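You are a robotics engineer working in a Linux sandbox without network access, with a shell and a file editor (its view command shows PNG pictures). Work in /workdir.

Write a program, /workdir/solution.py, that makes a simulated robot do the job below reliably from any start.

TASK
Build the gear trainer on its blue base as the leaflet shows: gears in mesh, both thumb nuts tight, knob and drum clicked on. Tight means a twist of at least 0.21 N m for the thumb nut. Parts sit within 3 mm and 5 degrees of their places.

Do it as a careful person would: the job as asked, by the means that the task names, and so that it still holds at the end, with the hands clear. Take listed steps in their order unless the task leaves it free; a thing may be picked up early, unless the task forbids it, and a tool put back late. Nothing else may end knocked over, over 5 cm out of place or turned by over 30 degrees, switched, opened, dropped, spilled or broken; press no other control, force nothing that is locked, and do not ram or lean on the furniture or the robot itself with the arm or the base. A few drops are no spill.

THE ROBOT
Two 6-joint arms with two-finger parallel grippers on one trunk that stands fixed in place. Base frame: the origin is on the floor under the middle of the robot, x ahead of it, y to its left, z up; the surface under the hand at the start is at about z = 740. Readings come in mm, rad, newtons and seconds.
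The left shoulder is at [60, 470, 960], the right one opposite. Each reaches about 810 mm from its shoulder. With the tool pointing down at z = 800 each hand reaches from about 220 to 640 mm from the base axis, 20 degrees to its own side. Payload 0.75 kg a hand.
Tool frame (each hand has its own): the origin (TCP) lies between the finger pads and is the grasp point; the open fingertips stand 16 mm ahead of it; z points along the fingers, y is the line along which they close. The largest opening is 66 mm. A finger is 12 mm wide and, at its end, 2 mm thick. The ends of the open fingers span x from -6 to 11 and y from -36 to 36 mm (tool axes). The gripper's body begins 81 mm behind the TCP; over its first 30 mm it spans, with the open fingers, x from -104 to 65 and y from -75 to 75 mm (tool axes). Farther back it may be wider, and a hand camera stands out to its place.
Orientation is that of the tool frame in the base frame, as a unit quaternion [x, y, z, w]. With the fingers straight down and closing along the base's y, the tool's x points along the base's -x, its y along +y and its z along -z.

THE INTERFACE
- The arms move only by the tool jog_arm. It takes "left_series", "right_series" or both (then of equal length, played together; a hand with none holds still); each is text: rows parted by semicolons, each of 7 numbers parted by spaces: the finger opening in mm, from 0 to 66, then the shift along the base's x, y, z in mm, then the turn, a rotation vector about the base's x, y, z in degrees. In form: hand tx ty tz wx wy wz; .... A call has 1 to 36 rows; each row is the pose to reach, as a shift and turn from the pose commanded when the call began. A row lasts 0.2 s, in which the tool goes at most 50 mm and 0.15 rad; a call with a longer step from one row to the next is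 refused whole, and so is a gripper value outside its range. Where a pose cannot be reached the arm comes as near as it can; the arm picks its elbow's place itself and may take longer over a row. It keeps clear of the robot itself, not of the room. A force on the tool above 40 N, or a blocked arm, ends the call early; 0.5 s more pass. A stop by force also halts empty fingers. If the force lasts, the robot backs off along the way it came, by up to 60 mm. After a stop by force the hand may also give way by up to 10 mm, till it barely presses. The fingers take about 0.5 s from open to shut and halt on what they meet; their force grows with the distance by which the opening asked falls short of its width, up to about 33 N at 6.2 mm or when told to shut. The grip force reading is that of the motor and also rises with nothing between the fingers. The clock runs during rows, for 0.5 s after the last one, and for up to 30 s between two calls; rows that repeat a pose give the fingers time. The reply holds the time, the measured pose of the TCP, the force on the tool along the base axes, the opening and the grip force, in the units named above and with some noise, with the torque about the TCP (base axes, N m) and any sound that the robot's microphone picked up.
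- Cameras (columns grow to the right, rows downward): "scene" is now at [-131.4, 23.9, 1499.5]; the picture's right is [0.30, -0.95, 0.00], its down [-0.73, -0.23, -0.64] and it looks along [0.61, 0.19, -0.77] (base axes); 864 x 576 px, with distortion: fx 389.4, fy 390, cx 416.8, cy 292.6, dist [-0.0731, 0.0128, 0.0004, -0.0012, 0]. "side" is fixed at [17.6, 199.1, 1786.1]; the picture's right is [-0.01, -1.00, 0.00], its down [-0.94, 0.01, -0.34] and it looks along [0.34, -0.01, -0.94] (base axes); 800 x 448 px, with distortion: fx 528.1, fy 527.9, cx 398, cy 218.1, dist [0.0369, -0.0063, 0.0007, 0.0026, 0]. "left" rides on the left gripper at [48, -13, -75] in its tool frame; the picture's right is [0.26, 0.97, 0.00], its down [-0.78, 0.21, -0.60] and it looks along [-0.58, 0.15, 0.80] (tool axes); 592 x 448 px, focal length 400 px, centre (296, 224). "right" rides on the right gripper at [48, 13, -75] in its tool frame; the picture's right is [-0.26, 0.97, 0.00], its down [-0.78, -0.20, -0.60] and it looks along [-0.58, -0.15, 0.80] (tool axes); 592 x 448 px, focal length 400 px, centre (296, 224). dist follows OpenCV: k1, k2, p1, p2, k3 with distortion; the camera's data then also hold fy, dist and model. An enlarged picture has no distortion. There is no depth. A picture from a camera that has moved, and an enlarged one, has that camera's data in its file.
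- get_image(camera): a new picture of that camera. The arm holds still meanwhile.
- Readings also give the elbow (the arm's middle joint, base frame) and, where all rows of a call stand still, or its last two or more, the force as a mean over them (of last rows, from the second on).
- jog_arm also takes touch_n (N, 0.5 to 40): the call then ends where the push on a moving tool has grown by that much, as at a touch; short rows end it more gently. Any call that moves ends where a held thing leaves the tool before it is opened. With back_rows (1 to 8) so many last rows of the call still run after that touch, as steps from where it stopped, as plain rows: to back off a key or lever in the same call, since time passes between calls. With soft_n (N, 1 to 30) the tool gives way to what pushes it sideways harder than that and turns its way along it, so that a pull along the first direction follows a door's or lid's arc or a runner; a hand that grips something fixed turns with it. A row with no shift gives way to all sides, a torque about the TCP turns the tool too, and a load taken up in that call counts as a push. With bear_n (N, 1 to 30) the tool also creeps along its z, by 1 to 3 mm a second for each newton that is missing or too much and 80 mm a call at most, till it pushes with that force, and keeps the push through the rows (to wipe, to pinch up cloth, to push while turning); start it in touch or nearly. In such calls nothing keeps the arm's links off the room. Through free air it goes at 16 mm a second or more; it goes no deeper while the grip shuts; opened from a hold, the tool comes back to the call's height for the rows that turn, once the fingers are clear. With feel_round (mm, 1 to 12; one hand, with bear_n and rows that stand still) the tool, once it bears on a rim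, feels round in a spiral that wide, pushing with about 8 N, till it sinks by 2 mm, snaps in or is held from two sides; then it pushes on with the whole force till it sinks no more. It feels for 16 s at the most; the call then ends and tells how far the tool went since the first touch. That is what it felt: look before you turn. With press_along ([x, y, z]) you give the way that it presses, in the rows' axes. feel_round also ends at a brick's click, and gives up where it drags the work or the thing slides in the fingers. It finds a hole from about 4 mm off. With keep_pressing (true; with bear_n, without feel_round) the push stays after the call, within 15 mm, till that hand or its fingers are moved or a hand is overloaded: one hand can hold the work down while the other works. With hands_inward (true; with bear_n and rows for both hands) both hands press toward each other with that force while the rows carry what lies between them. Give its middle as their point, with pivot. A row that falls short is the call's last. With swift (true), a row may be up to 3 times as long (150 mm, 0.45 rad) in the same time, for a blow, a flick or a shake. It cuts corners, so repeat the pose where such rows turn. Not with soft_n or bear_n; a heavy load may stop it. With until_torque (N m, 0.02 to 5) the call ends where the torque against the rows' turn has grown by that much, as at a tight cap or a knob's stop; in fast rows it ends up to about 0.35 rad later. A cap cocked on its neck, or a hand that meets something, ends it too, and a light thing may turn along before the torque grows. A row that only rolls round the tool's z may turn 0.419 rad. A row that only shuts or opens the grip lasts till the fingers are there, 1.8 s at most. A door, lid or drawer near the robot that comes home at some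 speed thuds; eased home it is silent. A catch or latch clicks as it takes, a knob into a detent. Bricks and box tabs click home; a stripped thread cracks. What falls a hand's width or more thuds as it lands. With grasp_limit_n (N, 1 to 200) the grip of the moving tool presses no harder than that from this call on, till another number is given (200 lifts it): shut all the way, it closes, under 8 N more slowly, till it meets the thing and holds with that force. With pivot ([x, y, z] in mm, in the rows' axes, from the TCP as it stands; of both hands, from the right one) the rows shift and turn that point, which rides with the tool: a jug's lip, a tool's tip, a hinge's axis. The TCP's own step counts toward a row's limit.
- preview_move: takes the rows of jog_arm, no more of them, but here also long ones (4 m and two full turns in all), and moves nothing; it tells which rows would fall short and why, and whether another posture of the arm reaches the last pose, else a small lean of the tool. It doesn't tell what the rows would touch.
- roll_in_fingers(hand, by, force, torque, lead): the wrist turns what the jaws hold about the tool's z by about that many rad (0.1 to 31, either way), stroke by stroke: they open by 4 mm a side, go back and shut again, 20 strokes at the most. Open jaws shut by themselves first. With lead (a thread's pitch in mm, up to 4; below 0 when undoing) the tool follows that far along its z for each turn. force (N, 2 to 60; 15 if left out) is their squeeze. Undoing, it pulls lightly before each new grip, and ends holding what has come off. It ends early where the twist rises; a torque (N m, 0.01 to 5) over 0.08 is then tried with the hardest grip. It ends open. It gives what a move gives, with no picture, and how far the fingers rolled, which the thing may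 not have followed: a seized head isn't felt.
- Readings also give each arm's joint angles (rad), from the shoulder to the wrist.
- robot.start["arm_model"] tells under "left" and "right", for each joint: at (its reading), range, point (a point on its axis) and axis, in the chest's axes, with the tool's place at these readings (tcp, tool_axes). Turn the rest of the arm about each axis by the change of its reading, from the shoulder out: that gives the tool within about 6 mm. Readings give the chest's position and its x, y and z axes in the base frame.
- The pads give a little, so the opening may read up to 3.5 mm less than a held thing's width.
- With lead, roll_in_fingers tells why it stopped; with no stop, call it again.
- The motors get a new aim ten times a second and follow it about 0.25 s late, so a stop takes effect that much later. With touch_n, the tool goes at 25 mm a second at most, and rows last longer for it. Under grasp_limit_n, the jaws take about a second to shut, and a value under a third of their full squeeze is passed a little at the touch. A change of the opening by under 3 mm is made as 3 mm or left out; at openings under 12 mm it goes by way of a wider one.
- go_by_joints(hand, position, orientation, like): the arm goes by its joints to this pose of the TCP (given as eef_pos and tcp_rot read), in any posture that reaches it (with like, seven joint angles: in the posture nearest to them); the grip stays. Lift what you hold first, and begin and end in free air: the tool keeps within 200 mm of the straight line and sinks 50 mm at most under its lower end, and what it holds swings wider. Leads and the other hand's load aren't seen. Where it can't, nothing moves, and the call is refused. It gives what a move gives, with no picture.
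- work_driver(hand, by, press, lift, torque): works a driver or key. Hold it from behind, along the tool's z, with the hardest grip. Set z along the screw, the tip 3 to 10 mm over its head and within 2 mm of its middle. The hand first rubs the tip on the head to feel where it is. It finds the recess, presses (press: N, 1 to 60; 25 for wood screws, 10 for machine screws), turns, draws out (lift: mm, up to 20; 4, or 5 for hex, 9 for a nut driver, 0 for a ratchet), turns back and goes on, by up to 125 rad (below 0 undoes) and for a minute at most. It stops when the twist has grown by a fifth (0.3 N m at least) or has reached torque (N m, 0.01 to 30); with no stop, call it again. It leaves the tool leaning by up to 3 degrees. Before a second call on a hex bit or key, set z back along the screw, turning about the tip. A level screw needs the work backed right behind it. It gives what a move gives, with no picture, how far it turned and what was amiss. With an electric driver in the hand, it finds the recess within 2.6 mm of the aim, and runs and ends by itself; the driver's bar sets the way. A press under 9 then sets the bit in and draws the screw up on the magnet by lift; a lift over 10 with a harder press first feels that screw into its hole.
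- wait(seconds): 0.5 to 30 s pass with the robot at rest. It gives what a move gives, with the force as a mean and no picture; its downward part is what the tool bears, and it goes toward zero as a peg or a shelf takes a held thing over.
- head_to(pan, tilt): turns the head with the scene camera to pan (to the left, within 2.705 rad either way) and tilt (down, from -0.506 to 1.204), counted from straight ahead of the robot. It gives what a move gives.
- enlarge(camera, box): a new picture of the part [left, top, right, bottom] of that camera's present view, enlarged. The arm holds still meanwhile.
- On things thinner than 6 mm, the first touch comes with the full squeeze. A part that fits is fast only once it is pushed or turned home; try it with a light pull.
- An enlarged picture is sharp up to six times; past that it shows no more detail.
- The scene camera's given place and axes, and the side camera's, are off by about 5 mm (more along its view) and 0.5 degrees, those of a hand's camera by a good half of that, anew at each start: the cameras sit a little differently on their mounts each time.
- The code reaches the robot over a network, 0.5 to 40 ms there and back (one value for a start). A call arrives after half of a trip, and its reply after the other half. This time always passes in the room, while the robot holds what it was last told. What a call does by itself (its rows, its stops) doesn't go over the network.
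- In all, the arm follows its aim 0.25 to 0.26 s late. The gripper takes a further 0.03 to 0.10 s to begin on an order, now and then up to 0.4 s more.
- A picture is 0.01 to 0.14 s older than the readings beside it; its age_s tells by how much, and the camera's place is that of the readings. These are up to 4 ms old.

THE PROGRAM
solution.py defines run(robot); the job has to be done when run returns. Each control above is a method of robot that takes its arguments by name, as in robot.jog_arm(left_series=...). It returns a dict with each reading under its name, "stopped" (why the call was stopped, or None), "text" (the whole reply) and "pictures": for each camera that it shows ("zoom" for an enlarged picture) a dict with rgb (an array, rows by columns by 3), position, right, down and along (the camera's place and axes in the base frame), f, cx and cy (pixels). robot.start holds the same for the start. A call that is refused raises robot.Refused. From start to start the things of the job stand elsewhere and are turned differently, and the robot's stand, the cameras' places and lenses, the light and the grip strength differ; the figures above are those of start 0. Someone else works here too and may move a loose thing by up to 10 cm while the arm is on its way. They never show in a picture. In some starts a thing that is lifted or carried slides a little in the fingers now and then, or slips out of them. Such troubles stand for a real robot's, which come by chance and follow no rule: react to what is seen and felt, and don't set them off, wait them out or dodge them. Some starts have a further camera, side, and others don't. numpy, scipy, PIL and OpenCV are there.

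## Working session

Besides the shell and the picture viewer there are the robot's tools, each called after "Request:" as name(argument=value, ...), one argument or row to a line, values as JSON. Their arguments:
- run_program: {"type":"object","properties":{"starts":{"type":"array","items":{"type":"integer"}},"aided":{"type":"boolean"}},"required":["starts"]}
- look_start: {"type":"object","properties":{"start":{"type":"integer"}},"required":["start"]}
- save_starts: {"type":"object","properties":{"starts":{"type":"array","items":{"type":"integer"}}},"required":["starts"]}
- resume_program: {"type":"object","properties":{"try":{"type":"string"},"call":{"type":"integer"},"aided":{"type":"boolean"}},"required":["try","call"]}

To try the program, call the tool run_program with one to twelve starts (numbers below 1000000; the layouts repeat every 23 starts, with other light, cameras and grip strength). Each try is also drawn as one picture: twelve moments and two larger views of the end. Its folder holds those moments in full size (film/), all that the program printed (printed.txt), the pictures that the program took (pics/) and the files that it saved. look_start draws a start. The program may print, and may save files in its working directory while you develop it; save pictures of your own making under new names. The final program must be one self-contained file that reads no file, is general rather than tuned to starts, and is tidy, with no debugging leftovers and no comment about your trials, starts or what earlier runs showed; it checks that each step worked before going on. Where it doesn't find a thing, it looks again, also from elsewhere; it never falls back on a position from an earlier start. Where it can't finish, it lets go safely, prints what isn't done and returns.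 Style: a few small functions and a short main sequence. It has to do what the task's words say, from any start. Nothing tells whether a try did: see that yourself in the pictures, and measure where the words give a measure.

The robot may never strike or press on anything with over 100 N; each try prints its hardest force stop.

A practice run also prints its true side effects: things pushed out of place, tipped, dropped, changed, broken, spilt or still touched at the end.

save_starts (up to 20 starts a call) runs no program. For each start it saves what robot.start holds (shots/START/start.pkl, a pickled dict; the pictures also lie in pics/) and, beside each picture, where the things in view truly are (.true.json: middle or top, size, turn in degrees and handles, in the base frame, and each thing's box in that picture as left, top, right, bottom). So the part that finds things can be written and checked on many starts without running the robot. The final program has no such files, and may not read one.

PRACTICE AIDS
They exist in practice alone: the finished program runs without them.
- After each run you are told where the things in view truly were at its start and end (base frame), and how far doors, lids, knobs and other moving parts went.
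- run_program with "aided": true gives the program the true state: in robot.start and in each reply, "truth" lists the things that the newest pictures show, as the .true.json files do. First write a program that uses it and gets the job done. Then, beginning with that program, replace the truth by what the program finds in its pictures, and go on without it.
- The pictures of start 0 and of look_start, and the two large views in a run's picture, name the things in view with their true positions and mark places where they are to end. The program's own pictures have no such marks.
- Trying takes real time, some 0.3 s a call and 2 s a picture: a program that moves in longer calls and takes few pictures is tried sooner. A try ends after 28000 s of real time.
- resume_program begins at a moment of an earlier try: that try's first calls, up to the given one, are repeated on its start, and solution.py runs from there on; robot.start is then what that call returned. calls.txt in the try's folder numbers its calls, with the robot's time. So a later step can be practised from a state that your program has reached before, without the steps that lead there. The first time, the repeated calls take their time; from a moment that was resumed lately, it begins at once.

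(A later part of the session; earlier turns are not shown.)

Request:
run_program(
  starts=[161,162,163,164,165,166,167,168,169,170,171,172],
)

```text
start 161: the program ran to its end; ended at 640 s after 264 calls; force stops 0; side effects: none; picture: runs/034_start161/film.png
truly, at the start (base frame, mm): brass bush middle [346.0, 116.0, 748.0], turned -64.0 degrees; brass bush middle [357.0, 585.0, 748.0], turned 105.0 degrees; brass bush middle [256.0, 364.0, 748.0], turned -83.0 degrees; brass bush middle [583.0, 382.0, 748.0], turned 131.0 degrees; brass bush middle [362.0, 168.0, 748.0], turned 103.0 degrees; brass bush middle [713.0, 482.0, 748.0], turned -30.0 degrees; red gear shaft middle [290.0, 456.0, 782.0], turned -151.0 degrees; white gear shaft middle [336.0, 300.0, 776.0], turned 109.0 degrees; green gear shaft middle [473.0, 373.0, 782.0], turned -105.0 degrees; bearing bridge middle [578.0, 159.0, 745.0], turned -98.0 degrees; spacer pillar middle [484.0, -102.0, 762.0], turned -17.0 degrees; spacer pillar middle [424.0, -59.0, 762.0], turned 155.0 degrees; thumb nut middle [285.0, -9.0, 747.0], turned -87.0 degrees; thumb nut middle [575.0, -24.0, 747.0], turned -147.0 degrees; hand knob middle [300.0, -184.0, 748.0], turned 111.0 degrees; output drum middle [431.0, -128.0, 748.0], turned 168.0 degrees
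truly, at the end (base frame, mm): brass bush middle [447.0, 112.0, 757.0], turned -63.0 degrees; brass bush middle [357.0, 585.0, 748.0], turned 105.0 degrees; brass bush middle [256.0, 364.0, 748.0], turned -83.0 degrees; brass bush middle [447.0, 160.0, 757.0], turned 101.0 degrees; brass bush middle [447.0, 208.0, 757.0], turned 114.0 degrees; brass bush middle [713.0, 482.0, 748.0], turned -30.0 degrees; red gear shaft middle [360.0, 395.0, 756.0], turned -126.0 degrees; white gear shaft middle [447.0, 160.0, 786.0], turned 100.0 degrees; green gear shaft middle [473.0, 373.0, 782.0], turned -105.0 degrees; bearing bridge middle [578.0, 159.0, 745.0], turned -98.0 degrees; spacer pillar middle [484.0, -102.0, 762.0], turned -17.0 degrees; spacer pillar middle [424.0, -59.0, 762.0], turned 155.0 degrees; thumb nut middle [285.0, -9.0, 747.0], turned -87.0 degrees; thumb nut middle [575.0, -24.0, 747.0], turned -147.0 degrees; hand knob middle [300.0, -184.0, 748.0], turned 111.0 degrees; output drum middle [431.0, -128.0, 748.0], turned 168.0 degrees
Trying again: the bush isn't where it was
Trying again: the red gear slipped out of the fingers
Trying again: the red gear isn't where it was
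Trying again: the red gear isn't where it was
Trying again: the red gear isn't where it was
Trying again: the red gear isn't where it was
Trying again: the red gear isn't where it was
Trying again: the red gear isn't where it was
Trying again: the red gear isn't where it was
Trying again: the red gear isn't where it was
Trying again: the red gear isn't where it was
Trying again: the red gear isn't where it was
Not finished, as the red gear isn't where it was. Still to do: red gear, green gear, pillar, pillar, bridge, bush, bush, bush, thumb nut, thumb nut, knob, drum

start 162: the program ran to its end; ended at 424 s after 200 calls; force stops 0; side effects: none; picture: runs/034_start162/film.png
truly, at the start (base frame, mm): brass bush middle [239.0, 271.0, 748.0], turned -106.0 degrees; brass bush middle [401.0, 433.0, 748.0], turned -141.0 degrees; brass bush middle [569.0, 236.0, 748.0], turned 49.0 degrees; brass bush middle [605.0, 365.0, 748.0], turned -138.0 degrees; brass bush middle [358.0, 253.0, 748.0], turned 134.0 degrees; brass bush middle [283.0, 417.0, 748.0], turned -121.0 degrees; red gear shaft middle [315.0, 160.0, 756.0], turned -49.0 degrees; white gear shaft middle [314.0, 336.0, 776.0], turned 71.0 degrees; green gear shaft middle [573.0, 140.0, 782.0], turned 31.0 degrees; bearing bridge middle [259.0, 18.0, 745.0], turned 98.0 degrees; spacer pillar middle [608.0, 17.0, 762.0], turned -61.0 degrees; spacer pillar middle [371.0, -353.0, 762.0], turned -176.0 degrees; thumb nut middle [253.0, -292.0, 747.0], turned -144.0 degrees; thumb nut middle [539.0, 34.0, 747.0], turned 7.0 degrees; hand knob middle [436.0, -266.0, 748.0], turned -120.0 degrees; output drum middle [652.0, -110.0, 748.0], turned 38.0 degrees
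truly, at the end (base frame, mm): brass bush middle [239.0, 271.0, 748.0], turned -106.0 degrees; brass bush middle [447.0, 108.0, 757.0], turned -176.0 degrees; brass bush middle [447.0, 12.0, 757.0], turned 179.0 degrees; brass bush middle [358.0, 253.0, 748.0], turned 134.0 degrees; brass bush middle [283.0, 417.0, 748.0], turned -121.0 degrees; red gear shaft middle [447.0, 107.0, 792.0], turned -75.0 degrees; white gear shaft middle [447.0, 60.0, 786.0], turned 26.0 degrees; green gear shaft middle [626.0, 68.0, 768.0], turned 40.0 degrees; bearing bridge middle [259.0, 18.0, 745.0], turned 98.0 degrees; spacer pillar middle [608.0, 17.0, 762.0], turned -61.0 degrees; spacer pillar middle [371.0, -353.0, 762.0], turned -176.0 degrees; thumb nut middle [253.0, -292.0, 747.0], turned -144.0 degrees; thumb nut middle [539.0, 34.0, 747.0], turned 7.0 degrees; hand knob middle [436.0, -266.0, 748.0], turned -120.0 degrees; output drum middle [652.0, -110.0, 748.0], turned 38.0 degrees; red lead middle [309.0, -540.0, 743.0]
Trying again: the green gear slipped out of the fingers
Trying again: no hand can bring the green gear to its place
Trying again: no hand can bring the green gear to its place
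Trying again: no hand can bring the green gear to its place
Trying again: no hand can bring the green gear to its place
Trying again: no hand can bring the green gear to its place
Trying again: no hand can bring the green gear to its place
Trying again: no hand can bring the green gear to its place
Trying again: no hand can bring the green gear to its place
Trying again: no hand can bring the green gear to its place
Trying again: no hand can bring the green gear to its place
Not finished, as no hand can bring the green gear to its place. Still to do: green gear, pillar, pillar, bridge, bush, bush, bush, thumb nut, thumb nut, knob, drum

start 163: the program ran to its end; ended at 1698 s after 789 calls; force stops 0; side effects: none; picture: runs/034_start163/film.png
truly, at the start (base frame, mm): brass bush middle [416.0, 200.0, 748.0], turned -61.0 degrees; brass bush middle [257.0, 417.0, 748.0], turned 90.0 degrees; brass bush middle [484.0, 241.0, 748.0], turned 59.0 degrees; brass bush middle [286.0, 270.0, 748.0], turned 35.0 degrees; brass bush middle [540.0, 44.0, 748.0], turned 55.0 degrees; brass bush middle [358.0, -38.0, 748.0], turned -80.0 degrees; red gear shaft middle [683.0, 296.0, 782.0], turned -129.0 degrees; white gear shaft middle [585.0, 180.0, 776.0], turned 15.0 degrees; green gear shaft middle [491.0, 439.0, 782.0], turned -29.0 degrees; bearing bridge middle [295.0, 116.0, 745.0], turned -64.0 degrees; spacer pillar middle [556.0, -68.0, 762.0], turned 38.0 degrees; spacer pillar middle [506.0, -55.0, 762.0], turned -76.0 degrees; thumb nut middle [300.0, -265.0, 747.0], turned 47.0 degrees; thumb nut middle [463.0, -103.0, 747.0], turned -4.0 degrees; hand knob middle [297.0, -104.0, 748.0], turned 37.0 degrees; output drum middle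 [450.0, -242.0, 748.0], turned 8.0 degrees
truly, at the end (base frame, mm): brass bush middle [447.0, 108.0, 757.0], turned -48.0 degrees; brass bush middle [447.0, 108.0, 811.0], turned 142.0 degrees; brass bush middle [447.0, 60.0, 757.0], turned 45.0 degrees; brass bush middle [447.0, 59.0, 811.0], turned 105.0 degrees; brass bush middle [447.0, 12.0, 811.0], turned 91.0 degrees; brass bush middle [447.0, 12.0, 757.0], turned -66.0 degrees; red gear shaft middle [447.0, 108.0, 792.0], turned 146.0 degrees; white gear shaft middle [447.0, 60.0, 786.0], turned 3.0 degrees; green gear shaft middle [447.0, 12.0, 792.0], turned -92.0 degrees; bearing bridge middle [447.0, 59.0, 806.0], turned -90.0 degrees; spacer pillar middle [447.0, -44.0, 780.0], turned 46.0 degrees; spacer pillar middle [447.0, 164.0, 780.0], turned -20.0 degrees; thumb nut middle [447.0, 164.0, 818.0], turned 105.0 degrees; thumb nut middle [447.0, -44.0, 818.0], turned -8.0 degrees; hand knob middle [447.0, 108.0, 831.0], turned 62.0 degrees; output drum middle [447.0, 12.0, 831.0], turned 68.0 degrees
Trying again: the red gear slipped out of the fingers
Trying again: the bridge slipped out of the fingers
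Trying again: the bush slipped out of the fingers
Trying again: the thumb nut slipped out of the fingers

start 164: the program ran to its end; ended at 2746 s after 1203 calls; force stops 0; side effects: none; picture: runs/034_start164/film.png
truly, at the start (base frame, mm): brass bush middle [271.0, 302.0, 748.0], turned -65.0 degrees; brass bush middle [305.0, 433.0, 748.0], turned -118.0 degrees; brass bush middle [231.0, 50.0, 748.0], turned -100.0 degrees; brass bush middle [617.0, 256.0, 748.0], turned 46.0 degrees; brass bush middle [295.0, 360.0, 748.0], turned -35.0 degrees; brass bush middle [556.0, 186.0, 748.0], turned -20.0 degrees; red gear shaft middle [384.0, 244.0, 782.0], turned 178.0 degrees; white gear shaft middle [576.0, 112.0, 776.0], turned 106.0 degrees; green gear shaft middle [483.0, 442.0, 782.0], turned -164.0 degrees; bearing bridge middle [580.0, -72.0, 745.0], turned -87.0 degrees; spacer pillar middle [505.0, -327.0, 762.0], turned -176.0 degrees; spacer pillar middle [546.0, -223.0, 762.0], turned -84.0 degrees; thumb nut middle [336.0, -142.0, 747.0], turned 73.0 degrees; thumb nut middle [284.0, 147.0, 747.0], turned -143.0 degrees; hand knob middle [349.0, -265.0, 748.0], turned 22.0 degrees; output drum middle [463.0, -203.0, 748.0], turned -76.0 degrees
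truly, at the end (base frame, mm): brass bush middle [447.0, 60.0, 811.0], turned -149.0 degrees; brass bush middle [447.0, 108.0, 811.0], turned 147.0 degrees; brass bush middle [447.0, 108.0, 757.0], turned -80.0 degrees; brass bush middle [447.0, 12.0, 757.0], turned -69.0 degrees; brass bush middle [447.0, 60.0, 757.0], turned -159.0 degrees; brass bush middle [447.0, 12.0, 811.0], turned 83.0 degrees; red gear shaft middle [447.0, 108.0, 792.0], turned 170.0 degrees; white gear shaft middle [447.0, 60.0, 786.0], turned 41.0 degrees; green gear shaft middle [447.0, 12.0, 792.0], turned 155.0 degrees; bearing bridge middle [447.0, 60.0, 806.0], turned -90.0 degrees; spacer pillar middle [447.0, 164.0, 780.0], turned -107.0 degrees; spacer pillar middle [447.0, -44.0, 780.0], turned -63.0 degrees; thumb nut middle [447.0, -44.0, 818.0], turned 96.0 degrees; thumb nut middle [447.0, 164.0, 818.0], turned -120.0 degrees; hand knob middle [447.0, 108.0, 831.0], turned -174.0 degrees; output drum middle [447.0, 12.0, 831.0], turned -9.0 degrees
Trying again: the bush slipped out of the fingers
Trying again: the bush slipped out of the fingers
Trying again: the bush slipped out of the fingers
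Trying again: the bush slipped out of the fingers
Trying again: the white gear slipped out of the fingers
Trying again: the white gear slipped out of the fingers
Trying again: the white gear isn't where it was
Trying again: the white gear slipped out of the fingers
Trying again: the white gear slipped out of the fingers
Trying again: the pillar slipped out of the fingers
Trying again: the bush slipped out of the fingers
Trying again: the bush slipped out of the fingers
Trying again: the bush slipped out of the fingers
Trying again: the bush slipped out of the fingers
Trying again: the thumb nut slipped out of the fingers
Trying again: the drum slipped out of the fingers
Trying again: the drum slipped out of the fingers
Trying again: the drum slipped out of the fingers
Trying again: the drum slipped out of the fingers

start 165: the program ran to its end; ended at 2059 s after 897 calls; force stops 0; side effects: none; picture: runs/034_start165/film.png
truly, at the start (base frame, mm): brass bush middle [357.0, -13.0, 748.0], turned -100.0 degrees; brass bush middle [376.0, 121.0, 748.0], turned 128.0 degrees; brass bush middle [535.0, -51.0, 748.0], turned -79.0 degrees; brass bush middle [261.0, 256.0, 748.0], turned -17.0 degrees; brass bush middle [528.0, -187.0, 748.0], turned -116.0 degrees; brass bush middle [352.0, -98.0, 748.0], turned 131.0 degrees; red gear shaft middle [536.0, 4.0, 756.0], turned -37.0 degrees; white gear shaft middle [616.0, 176.0, 772.0], turned -143.0 degrees; green gear shaft middle [446.0, 234.0, 770.0], turned -146.0 degrees; bearing bridge middle [253.0, -9.0, 745.0], turned 77.0 degrees; spacer pillar middle [363.0, -168.0, 762.0], turned -8.0 degrees; spacer pillar middle [541.0, -533.0, 762.0], turned 147.0 degrees; thumb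 nut middle [368.0, -347.0, 747.0], turned 55.0 degrees; thumb nut middle [359.0, -287.0, 747.0], turned -55.0 degrees; hand knob middle [595.0, -278.0, 748.0], turned 81.0 degrees; output drum middle [599.0, -194.0, 748.0], turned 115.0 degrees
truly, at the end (base frame, mm): brass bush middle [447.0, -92.0, 757.0], turned -110.0 degrees; brass bush middle [447.0, -188.0, 811.0], turned 10.0 degrees; brass bush middle [447.0, -188.0, 757.0], turned -97.0 degrees; brass bush middle [447.0, -91.0, 811.0], turned -129.0 degrees; brass bush middle [447.0, -140.0, 811.0], turned -116.0 degrees; brass bush middle [447.0, -140.0, 757.0], turned 119.0 degrees; red gear shaft middle [447.0, -92.0, 792.0], turned 120.0 degrees; white gear shaft middle [447.0, -140.0, 786.0], turned 179.0 degrees; green gear shaft middle [447.0, -188.0, 792.0], turned 19.0 degrees; bearing bridge middle [447.0, -140.0, 806.0], turned 90.0 degrees; spacer pillar middle [447.0, -244.0, 780.0], turned -22.0 degrees; spacer pillar middle [447.0, -36.0, 780.0], turned -153.0 degrees; thumb nut middle [447.0, -244.0, 818.0], turned 72.0 degrees; thumb nut middle [447.0, -36.0, 818.0], turned -101.0 degrees; hand knob middle [447.0, -92.0, 831.0], turned 107.0 degrees; output drum middle [447.0, -188.0, 831.0], turned 124.0 degrees
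Trying again: the bush slipped out of the fingers
Trying again: the green gear isn't where it was
Trying again: the green gear slipped out of the fingers
Trying again: the green gear slipped out of the fingers
Trying again: the bush slipped out of the fingers
Trying again: the bush slipped out of the fingers
Trying again: the bush slipped out of the fingers
Trying again: the bush slipped out of the fingers
Trying again: the bush slipped out of the fingers
Trying again: the thumb nut slipped out of the fingers

start 166: the program ran to its end; ended at 1910 s after 888 calls; force stops 0; side effects: none; picture: runs/034_start166/film.png
truly, at the start (base frame, mm): brass bush middle [384.0, 199.0, 748.0], turned -17.0 degrees; brass bush middle [604.0, 167.0, 748.0], turned 60.0 degrees; brass bush middle [440.0, 222.0, 748.0], turned -38.0 degrees; brass bush middle [314.0, 235.0, 748.0], turned -53.0 degrees; brass bush middle [650.0, 405.0, 748.0], turned 109.0 degrees; brass bush middle [337.0, -157.0, 748.0], turned 12.0 degrees; red gear shaft middle [557.0, 101.0, 782.0], turned -49.0 degrees; white gear shaft middle [434.0, 32.0, 776.0], turned 65.0 degrees; green gear shaft middle [494.0, 393.0, 782.0], turned -42.0 degrees; bearing bridge middle [352.0, 11.0, 745.0], turned -89.0 degrees; spacer pillar middle [407.0, -244.0, 762.0], turned 37.0 degrees; spacer pillar middle [438.0, -355.0, 762.0], turned -64.0 degrees; thumb nut middle [416.0, -111.0, 747.0], turned 94.0 degrees; thumb nut middle [486.0, -252.0, 747.0], turned 98.0 degrees; hand knob middle [592.0, -276.0, 748.0], turned 157.0 degrees; output drum middle [640.0, -148.0, 748.0], turned -25.0 degrees
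truly, at the end (base frame, mm): brass bush middle [497.0, 58.0, 757.0], turned -57.0 degrees; brass bush middle [497.0, 10.0, 811.0], turned 46.0 degrees; brass bush middle [497.0, 10.0, 757.0], turned -8.0 degrees; brass bush middle [497.0, 58.0, 811.0], turned -122.0 degrees; brass bush middle [497.0, -38.0, 811.0], turned 138.0 degrees; brass bush middle [497.0, -38.0, 757.0], turned 37.0 degrees; red gear shaft middle [497.0, 58.0, 792.0], turned -54.0 degrees; white gear shaft middle [497.0, 9.0, 786.0], turned 70.0 degrees; green gear shaft middle [497.0, -38.0, 792.0], turned 157.0 degrees; bearing bridge middle [497.0, 10.0, 806.0], turned -90.0 degrees; spacer pillar middle [497.0, 114.0, 780.0], turned 93.0 degrees; spacer pillar middle [497.0, -94.0, 780.0], turned 70.0 degrees; thumb nut middle [497.0, 114.0, 818.0], turned 172.0 degrees; thumb nut middle [497.0, -94.0, 818.0], turned 108.0 degrees; hand knob middle [497.0, 58.0, 831.0], turned 133.0 degrees; output drum middle [497.0, -38.0, 831.0], turned 11.0 degrees
Trying again: the bush slipped out of the fingers
Trying again: the pillar slipped out of the fingers
Trying again: the pillar slipped out of the fingers
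Trying again: the bridge slipped out of the fingers
Trying again: the bridge slipped out of the fingers

start 167: the program ran to its end; ended at 1221 s after 495 calls; force stops 0; side effects: gt pillar on the floor; picture: runs/034_start167/film.png
truly, at the start (base frame, mm): brass bush middle [368.0, 270.0, 748.0], turned -99.0 degrees; brass bush middle [271.0, 107.0, 748.0], turned 130.0 degrees; brass bush middle [563.0, 445.0, 748.0], turned -49.0 degrees; brass bush middle [506.0, 229.0, 748.0], turned -101.0 degrees; brass bush middle [249.0, 242.0, 748.0], turned -180.0 degrees; brass bush middle [261.0, -30.0, 748.0], turned 152.0 degrees; red gear shaft middle [374.0, 392.0, 782.0], turned -86.0 degrees; white gear shaft middle [574.0, 103.0, 776.0], turned 43.0 degrees; green gear shaft middle [586.0, 198.0, 782.0], turned -93.0 degrees; bearing bridge middle [341.0, -74.0, 745.0], turned 80.0 degrees; spacer pillar middle [356.0, -249.0, 762.0], turned -76.0 degrees; spacer pillar middle [447.0, -214.0, 762.0], turned -96.0 degrees; thumb nut middle [555.0, -142.0, 747.0], turned -5.0 degrees; thumb nut middle [607.0, -212.0, 747.0], turned 3.0 degrees; hand knob middle [503.0, -221.0, 748.0], turned 38.0 degrees; output drum middle [480.0, -150.0, 748.0], turned -180.0 degrees
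truly, at the end (base frame, mm): brass bush middle [368.0, 270.0, 748.0], turned -99.0 degrees; brass bush middle [447.0, 60.0, 757.0], turned 145.0 degrees; brass bush middle [549.0, 450.0, 753.0], turned -99.0 degrees; brass bush middle [447.0, 12.0, 757.0], turned -121.0 degrees; brass bush middle [249.0, 242.0, 748.0], turned -180.0 degrees; brass bush middle [447.0, 108.0, 757.0], turned 177.0 degrees; red gear shaft middle [448.0, 108.0, 792.0], turned -116.0 degrees; white gear shaft middle [447.0, 60.0, 786.0], turned -39.0 degrees; green gear shaft middle [447.0, 12.0, 792.0], turned -85.0 degrees; bearing bridge middle [341.0, -74.0, 745.0], turned 80.0 degrees; spacer pillar middle [877.0, -408.0, 10.0], turned 178.0 degrees; spacer pillar middle [447.0, 164.0, 780.0], turned -95.0 degrees; thumb nut middle [555.0, -142.0, 747.0], turned -5.0 degrees; thumb nut middle [607.0, -212.0, 747.0], turned 3.0 degrees; hand knob middle [503.0, -221.0, 748.0], turned 38.0 degrees; output drum middle [480.0, -150.0, 748.0], turned -180.0 degrees
Trying again: the bush slipped out of the fingers
Trying again: the bush slipped out of the fingers
Trying again: the white gear slipped out of the fingers
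Trying again: the green gear isn't where it was
Trying again: the green gear slipped out of the fingers
Trying again: the green gear slipped out of the fingers
Trying again: the green gear slipped out of the fingers
Trying again: the pillar slipped out of the fingers
Trying again: the pillar slipped out of the fingers
Trying again: no pillar is to be found
Trying again: no hand can bring the pillar to its place
Trying again: no hand can bring the pillar to its place
Trying again: no hand can bring the pillar to its place
Trying again: no hand can bring the pillar to its place
Trying again: no hand can bring the pillar to its place
Trying again: no hand can bring the pillar to its place
Trying again: no hand can bring the pillar to its place
Trying again: no hand can bring the pillar to its place
Trying again: no hand can bring the pillar to its place
Trying again: no hand can bring the pillar to its place
Not finished, as no hand can bring the pillar to its place. Still to do: pillar, bridge, bush, bush, bush, thumb nut, thumb nut, knob, drum

start 168: the program ran to its end; ended at 398 s after 178 calls; force stops 0; side effects: none; picture: runs/034_start168/film.png
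truly, at the start (base frame, mm): brass bush middle [474.0, 188.0, 748.0], turned 130.0 degrees; brass bush middle [335.0, 289.0, 748.0], turned -106.0 degrees; brass bush middle [643.0, 113.0, 748.0], turned 129.0 degrees; brass bush middle [451.0, 411.0, 748.0], turned 57.0 degrees; brass bush middle [710.0, 336.0, 748.0], turned 174.0 degrees; brass bush middle [332.0, 379.0, 748.0], turned 29.0 degrees; red gear shaft middle [577.0, 95.0, 782.0], turned -50.0 degrees; white gear shaft middle [378.0, 161.0, 776.0], turned 65.0 degrees; green gear shaft middle [457.0, 269.0, 782.0], turned 93.0 degrees; bearing bridge middle [339.0, -22.0, 745.0], turned -121.0 degrees; spacer pillar middle [633.0, 21.0, 762.0], turned -173.0 degrees; spacer pillar middle [408.0, -409.0, 762.0], turned 154.0 degrees; thumb nut middle [421.0, -330.0, 747.0], turned -20.0 degrees; thumb nut middle [473.0, -315.0, 747.0], turned -17.0 degrees; hand knob middle [623.0, -145.0, 748.0], turned -31.0 degrees; output drum middle [561.0, -321.0, 748.0], turned 23.0 degrees
truly, at the end (base frame, mm): brass bush middle [497.0, 10.0, 757.0], turned 89.0 degrees; brass bush middle [335.0, 289.0, 748.0], turned -106.0 degrees; brass bush middle [643.0, 113.0, 748.0], turned 129.0 degrees; brass bush middle [497.0, 58.0, 757.0], turned 116.0 degrees; brass bush middle [710.0, 336.0, 748.0], turned 174.0 degrees; brass bush middle [497.0, -38.0, 757.0], turned -161.0 degrees; red gear shaft middle [593.0, -57.0, 756.0], turned -78.0 degrees; white gear shaft middle [497.0, 10.0, 786.0], turned 16.0 degrees; green gear shaft middle [457.0, 269.0, 782.0], turned 93.0 degrees; bearing bridge middle [339.0, -22.0, 745.0], turned -121.0 degrees; spacer pillar middle [633.0, 21.0, 762.0], turned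 -173.0 degrees; spacer pillar middle [408.0, -409.0, 762.0], turned 154.0 degrees; thumb nut middle [421.0, -330.0, 747.0], turned -20.0 degrees; thumb nut middle [473.0, -315.0, 747.0], turned -17.0 degrees; hand knob middle [623.0, -145.0, 748.0], turned -31.0 degrees; output drum middle [561.0, -321.0, 748.0], turned 23.0 degrees
Trying again: the white gear slipped out of the fingers
Trying again: the red gear slipped out of the fingers
Trying again: no hand can bring the red gear to its place
Trying again: no hand can bring the red gear to its place
Trying again: no hand can bring the red gear to its place
Trying again: no hand can bring the red gear to its place
Trying again: no hand can bring the red gear to its place
Trying again: no hand can bring the red gear to its place
Trying again: no hand can bring the red gear to its place
Trying again: no hand can bring the red gear to its place
Trying again: no hand can bring the red gear to its place
Trying again: no hand can bring the red gear to its place
Not finished, as no hand can bring the red gear to its place. Still to do: red gear, green gear, pillar, pillar, bridge, bush, bush, bush, thumb nut, thumb nut, knob, drum

start 169: the program ran to its end; ended at 1919 s after 869 calls; force stops 0; side effects: none; picture: runs/034_start169/film.png
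truly, at the start (base frame, mm): brass bush middle [310.0, 212.0, 748.0], turned -145.0 degrees; brass bush middle [322.0, 283.0, 748.0], turned -82.0 degrees; brass bush middle [240.0, 419.0, 748.0], turned 124.0 degrees; brass bush middle [250.0, 59.0, 748.0], turned -71.0 degrees; brass bush middle [609.0, 163.0, 748.0], turned 112.0 degrees; brass bush middle [357.0, 419.0, 748.0], turned -88.0 degrees; red gear shaft middle [524.0, 220.0, 782.0], turned 131.0 degrees; white gear shaft middle [605.0, 343.0, 772.0], turned -109.0 degrees; green gear shaft middle [434.0, 244.0, 770.0], turned -13.0 degrees; bearing bridge middle [345.0, 33.0, 745.0], turned -94.0 degrees; spacer pillar middle [349.0, -266.0, 762.0], turned 118.0 degrees; spacer pillar middle [414.0, -158.0, 762.0], turned 9.0 degrees; thumb nut middle [545.0, 57.0, 747.0], turned -57.0 degrees; thumb nut middle [619.0, -35.0, 747.0], turned -118.0 degrees; hand knob middle [639.0, -167.0, 748.0], turned -84.0 degrees; output drum middle [657.0, -235.0, 748.0], turned 116.0 degrees
truly, at the end (base frame, mm): brass bush middle [447.0, 12.0, 811.0], turned 141.0 degrees; brass bush middle [447.0, 12.0, 757.0], turned -44.0 degrees; brass bush middle [447.0, 60.0, 811.0], turned -161.0 degrees; brass bush middle [447.0, 60.0, 757.0], turned -11.0 degrees; brass bush middle [447.0, 108.0, 811.0], turned 99.0 degrees; brass bush middle [447.0, 108.0, 757.0], turned -126.0 degrees; red gear shaft middle [447.0, 108.0, 793.0], turned 104.0 degrees; white gear shaft middle [447.0, 59.0, 786.0], turned 171.0 degrees; green gear shaft middle [447.0, 12.0, 792.0], turned 6.0 degrees; bearing bridge middle [447.0, 59.0, 806.0], turned -90.0 degrees; spacer pillar middle [447.0, -44.0, 780.0], turned 87.0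 degrees; spacer pillar middle [447.0, 164.0, 780.0], turned 83.0 degrees; thumb nut middle [447.0, 164.0, 818.0], turned -37.0 degrees; thumb nut middle [447.0, -44.0, 818.0], turned -22.0 degrees; hand knob middle [447.0, 108.0, 831.0], turned -39.0 degrees; output drum middle [447.0, 12.0, 831.0], turned 147.0 degrees
Trying again: the bush slipped out of the fingers
Trying again: the bridge slipped out of the fingers
Trying again: the thumb nut slipped out of the fingers
Trying again: the thumb nut slipped out of the fingers
Trying again: the thumb nut has moved
Trying again: the thumb nut slipped out of the fingers
Trying again: the thumb nut has moved
Trying again: the thumb nut slipped out of the fingers
Trying again: the thumb nut slipped out of the fingers
Trying again: the thumb nut slipped out of the fingers

start 170: the program ran to its end; ended at 913 s after 393 calls; force stops 0; side effects: none; picture: runs/034_start170/film.png
truly, at the start (base frame, mm): brass bush middle [299.0, 110.0, 748.0], turned 35.0 degrees; brass bush middle [389.0, 255.0, 748.0], turned -137.0 degrees; brass bush middle [369.0, -177.0, 748.0], turned -56.0 degrees; brass bush middle [357.0, 315.0, 748.0], turned 32.0 degrees; brass bush middle [654.0, 144.0, 748.0], turned 179.0 degrees; brass bush middle [274.0, 215.0, 748.0], turned -159.0 degrees; red gear shaft middle [492.0, 222.0, 765.0], turned 140.0 degrees; white gear shaft middle [547.0, 388.0, 776.0], turned 154.0 degrees; green gear shaft middle [349.0, 395.0, 782.0], turned 108.0 degrees; bearing bridge middle [374.0, 34.0, 745.0], turned 80.0 degrees; spacer pillar middle [301.0, -165.0, 762.0], turned 101.0 degrees; spacer pillar middle [628.0, -17.0, 762.0], turned 77.0 degrees; thumb nut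 middle [582.0, -305.0, 747.0], turned -91.0 degrees; thumb nut middle [487.0, -331.0, 747.0], turned -68.0 degrees; hand knob middle [565.0, -191.0, 748.0], turned 118.0 degrees; output drum middle [326.0, -267.0, 748.0], turned 53.0 degrees
truly, at the end (base frame, mm): brass bush middle [497.0, 58.0, 757.0], turned 25.0 degrees; brass bush middle [389.0, 255.0, 748.0], turned -137.0 degrees; brass bush middle [497.0, -38.0, 757.0], turned -143.0 degrees; brass bush middle [497.0, 10.0, 757.0], turned 170.0 degrees; brass bush middle [654.0, 144.0, 748.0], turned 179.0 degrees; brass bush middle [274.0, 215.0, 748.0], turned -159.0 degrees; red gear shaft middle [496.0, 58.0, 792.0], turned 10.0 degrees; white gear shaft middle [498.0, 10.0, 786.0], turned 124.0 degrees; green gear shaft middle [497.0, -38.0, 792.0], turned -75.0 degrees; bearing bridge middle [374.0, 34.0, 745.0], turned 80.0 degrees; spacer pillar middle [497.0, 113.0, 780.0], turned 40.0 degrees; spacer pillar middle [665.0, 43.0, 750.0], turned 148.0 degrees; thumb nut middle [582.0, -305.0, 747.0], turned -91.0 degrees; thumb nut middle [487.0, -331.0, 747.0], turned -68.0 degrees; hand knob middle [565.0, -191.0, 748.0], turned 118.0 degrees; output drum middle [326.0, -267.0, 748.0], turned 53.0 degrees
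Trying again: the bush slipped out of the fingers
Trying again: the red gear isn't where it was
Trying again: the red gear isn't where it was
Trying again: the red gear slipped out of the fingers
Trying again: the green gear slipped out of the fingers
Trying again: the pillar slipped out of the fingers
Trying again: the pillar slipped out of the fingers
Trying again: the pillar slipped out of the fingers
Trying again: no hand can bring the pillar to its place
Trying again: no hand can bring the pillar to its place
Trying again: no hand can bring the pillar to its place
Trying again: no hand can bring the pillar to its place
Trying again: no hand can bring the pillar to its place
Trying again: no hand can bring the pillar to its place
Trying again: no hand can bring the pillar to its place
Trying again: no hand can bring the pillar to its place
Trying again: no hand can bring the pillar to its place
Trying again: no hand can bring the pillar to its place
Not finished, as no hand can bring the pillar to its place. Still to do: pillar, bridge, bush, bush, bush, thumb nut, thumb nut, knob, drum

start 171: the program ran to its end; ended at 448 s after 178 calls; force stops 0; side effects: none; picture: runs/034_start171/film.png
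truly, at the start (base frame, mm): brass bush middle [437.0, 158.0, 748.0], turned 7.0 degrees; brass bush middle [352.0, -82.0, 748.0], turned 127.0 degrees; brass bush middle [236.0, 168.0, 748.0], turned 123.0 degrees; brass bush middle [290.0, 57.0, 748.0], turned -154.0 degrees; brass bush middle [588.0, -256.0, 748.0], turned 93.0 degrees; brass bush middle [343.0, 4.0, 748.0], turned 136.0 degrees; red gear shaft middle [561.0, -88.0, 782.0], turned 111.0 degrees; white gear shaft middle [654.0, 44.0, 776.0], turned 99.0 degrees; green gear shaft middle [384.0, -5.0, 770.0], turned -23.0 degrees; bearing bridge middle [306.0, -267.0, 745.0], turned -58.0 degrees; spacer pillar middle [470.0, -476.0, 762.0], turned 135.0 degrees; spacer pillar middle [428.0, -440.0, 762.0], turned -87.0 degrees; thumb nut middle [563.0, -365.0, 747.0], turned -168.0 degrees; thumb nut middle [282.0, -618.0, 747.0], turned 52.0 degrees; hand knob middle [405.0, -590.0, 748.0], turned 61.0 degrees; output drum middle [313.0, -437.0, 748.0], turned 119.0 degrees
truly, at the end (base frame, mm): brass bush middle [437.0, 158.0, 748.0], turned 7.0 degrees; brass bush middle [380.0, -110.0, 748.0], turned -31.0 degrees; brass bush middle [236.0, 168.0, 748.0], turned 123.0 degrees; brass bush middle [447.0, -192.0, 757.0], turned 176.0 degrees; brass bush middle [447.0, -240.0, 757.0], turned 104.0 degrees; brass bush middle [447.0, -288.0, 757.0], turned 57.0 degrees; red gear shaft middle [561.0, -88.0, 782.0], turned 111.0 degrees; white gear shaft middle [714.0, 96.0, 763.0], turned 149.0 degrees; green gear shaft middle [384.0, -5.0, 770.0], turned -23.0 degrees; bearing bridge middle [306.0, -267.0, 745.0], turned -58.0 degrees; spacer pillar middle [470.0, -476.0, 762.0], turned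 135.0 degrees; spacer pillar middle [428.0, -440.0, 762.0], turned -87.0 degrees; thumb nut middle [563.0, -365.0, 747.0], turned -168.0 degrees; thumb nut middle [282.0, -618.0, 747.0], turned 52.0 degrees; hand knob middle [405.0, -590.0, 748.0], turned 61.0 degrees; output drum middle [313.0, -437.0, 748.0], turned 119.0 degrees
Trying again: the bush slipped out of the fingers
Trying again: the bush slipped out of the fingers
Trying again: the white gear slipped out of the fingers
Trying again: no hand can bring the white gear to its place
Trying again: no hand can bring the white gear to its place
Trying again: no hand can bring the white gear to its place
Trying again: no hand can bring the white gear to its place
Trying again: no hand can bring the white gear to its place
Trying again: no hand can bring the white gear to its place
Trying again: no hand can bring the white gear to its place
Trying again: no hand can bring the white gear to its place
Trying again: no hand can bring the white gear to its place
Trying again: no hand can bring the white gear to its place
Not finished, as no hand can bring the white gear to its place. Still to do: white gear, red gear, green gear, pillar, pillar, bridge, bush, bush, bush, thumb nut, thumb nut, knob, drum

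start 172: the program ran to its end; ended at 1719 s after 788 calls; force stops 0; side effects: none; picture: runs/034_start172/film.png
truly, at the start (base frame, mm): brass bush middle [315.0, 206.0, 748.0], turned 91.0 degrees; brass bush middle [593.0, -39.0, 748.0], turned 75.0 degrees; brass bush middle [318.0, 87.0, 748.0], turned -141.0 degrees; brass bush middle [358.0, -122.0, 748.0], turned -71.0 degrees; brass bush middle [393.0, 187.0, 748.0], turned -63.0 degrees; brass bush middle [409.0, -70.0, 748.0], turned 163.0 degrees; red gear shaft middle [314.0, -244.0, 782.0], turned -116.0 degrees; white gear shaft middle [653.0, 128.0, 772.0], turned -48.0 degrees; green gear shaft middle [449.0, 117.0, 782.0], turned 9.0 degrees; bearing bridge middle [550.0, -451.0, 745.0], turned 91.0 degrees; spacer pillar middle [394.0, -194.0, 762.0], turned -136.0 degrees; spacer pillar middle [372.0, -251.0, 762.0], turned 25.0 degrees; thumb nut middle [623.0, -377.0, 747.0], turned 90.0 degrees; thumb nut middle [608.0, -266.0, 747.0], turned 135.0 degrees; hand knob middle [393.0, -446.0, 748.0], turned 174.0 degrees; output drum middle [646.0, -203.0, 748.0], turned 115.0 degrees
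truly, at the end (base frame, mm): brass bush middle [497.0, -238.0, 811.0], turned 143.0 degrees; brass bush middle [498.0, -190.0, 811.0], turned 99.0 degrees; brass bush middle [497.0, -238.0, 757.0], turned 155.0 degrees; brass bush middle [497.0, -190.0, 757.0], turned -91.0 degrees; brass bush middle [497.0, -142.0, 811.0], turned -108.0 degrees; brass bush middle [497.0, -142.0, 757.0], turned 156.0 degrees; red gear shaft middle [497.0, -142.0, 792.0], turned -115.0 degrees; white gear shaft middle [497.0, -190.0, 786.0], turned 107.0 degrees; green gear shaft middle [497.0, -238.0, 792.0], turned 61.0 degrees; bearing bridge middle [497.0, -190.0, 806.0], turned 90.0 degrees; spacer pillar middle [497.0, -294.0, 780.0], turned -69.0 degrees; spacer pillar middle [497.0, -86.0, 780.0], turned 81.0 degrees; thumb nut middle [497.0, -86.0, 818.0], turned 119.0 degrees; thumb nut middle [497.0, -294.0, 818.0], turned 129.0 degrees; hand knob middle [497.0, -142.0, 831.0], turned 171.0 degrees; output drum middle [497.0, -238.0, 831.0], turned 134.0 degrees
Trying again: the red gear slipped out of the fingers
Trying again: the pillar slipped out of the fingers
Trying again: the pillar slipped out of the fingers
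Trying again: the thumb nut slipped out of the fingers
Trying again: the knob slipped out of the fingers
Trying again: the knob slipped out of the fingers
```

```bash
cd /workdir; ls; wc -l src/*; ls runs | tail -15
```

```text
dev
exp
old
pics
runs
shots
solution.py
src
start0
   80 src/a_geometry.py
  138 src/b_shapes.py
   77 src/b_things.py
  291 src/c_vision.py
  221 src/d_bench.py
  300 src/e_arm.py
  217 src/f_plan.py
  274 src/g_skills.py
  274 src/h_job.py
 1872 total
032_start148
032_start149
033_start142
034_start161
034_start162
034_start163
034_start164
034_start165
034_start166
034_start167
034_start168
034_start169
034_start170
034_start171
034_start172
```

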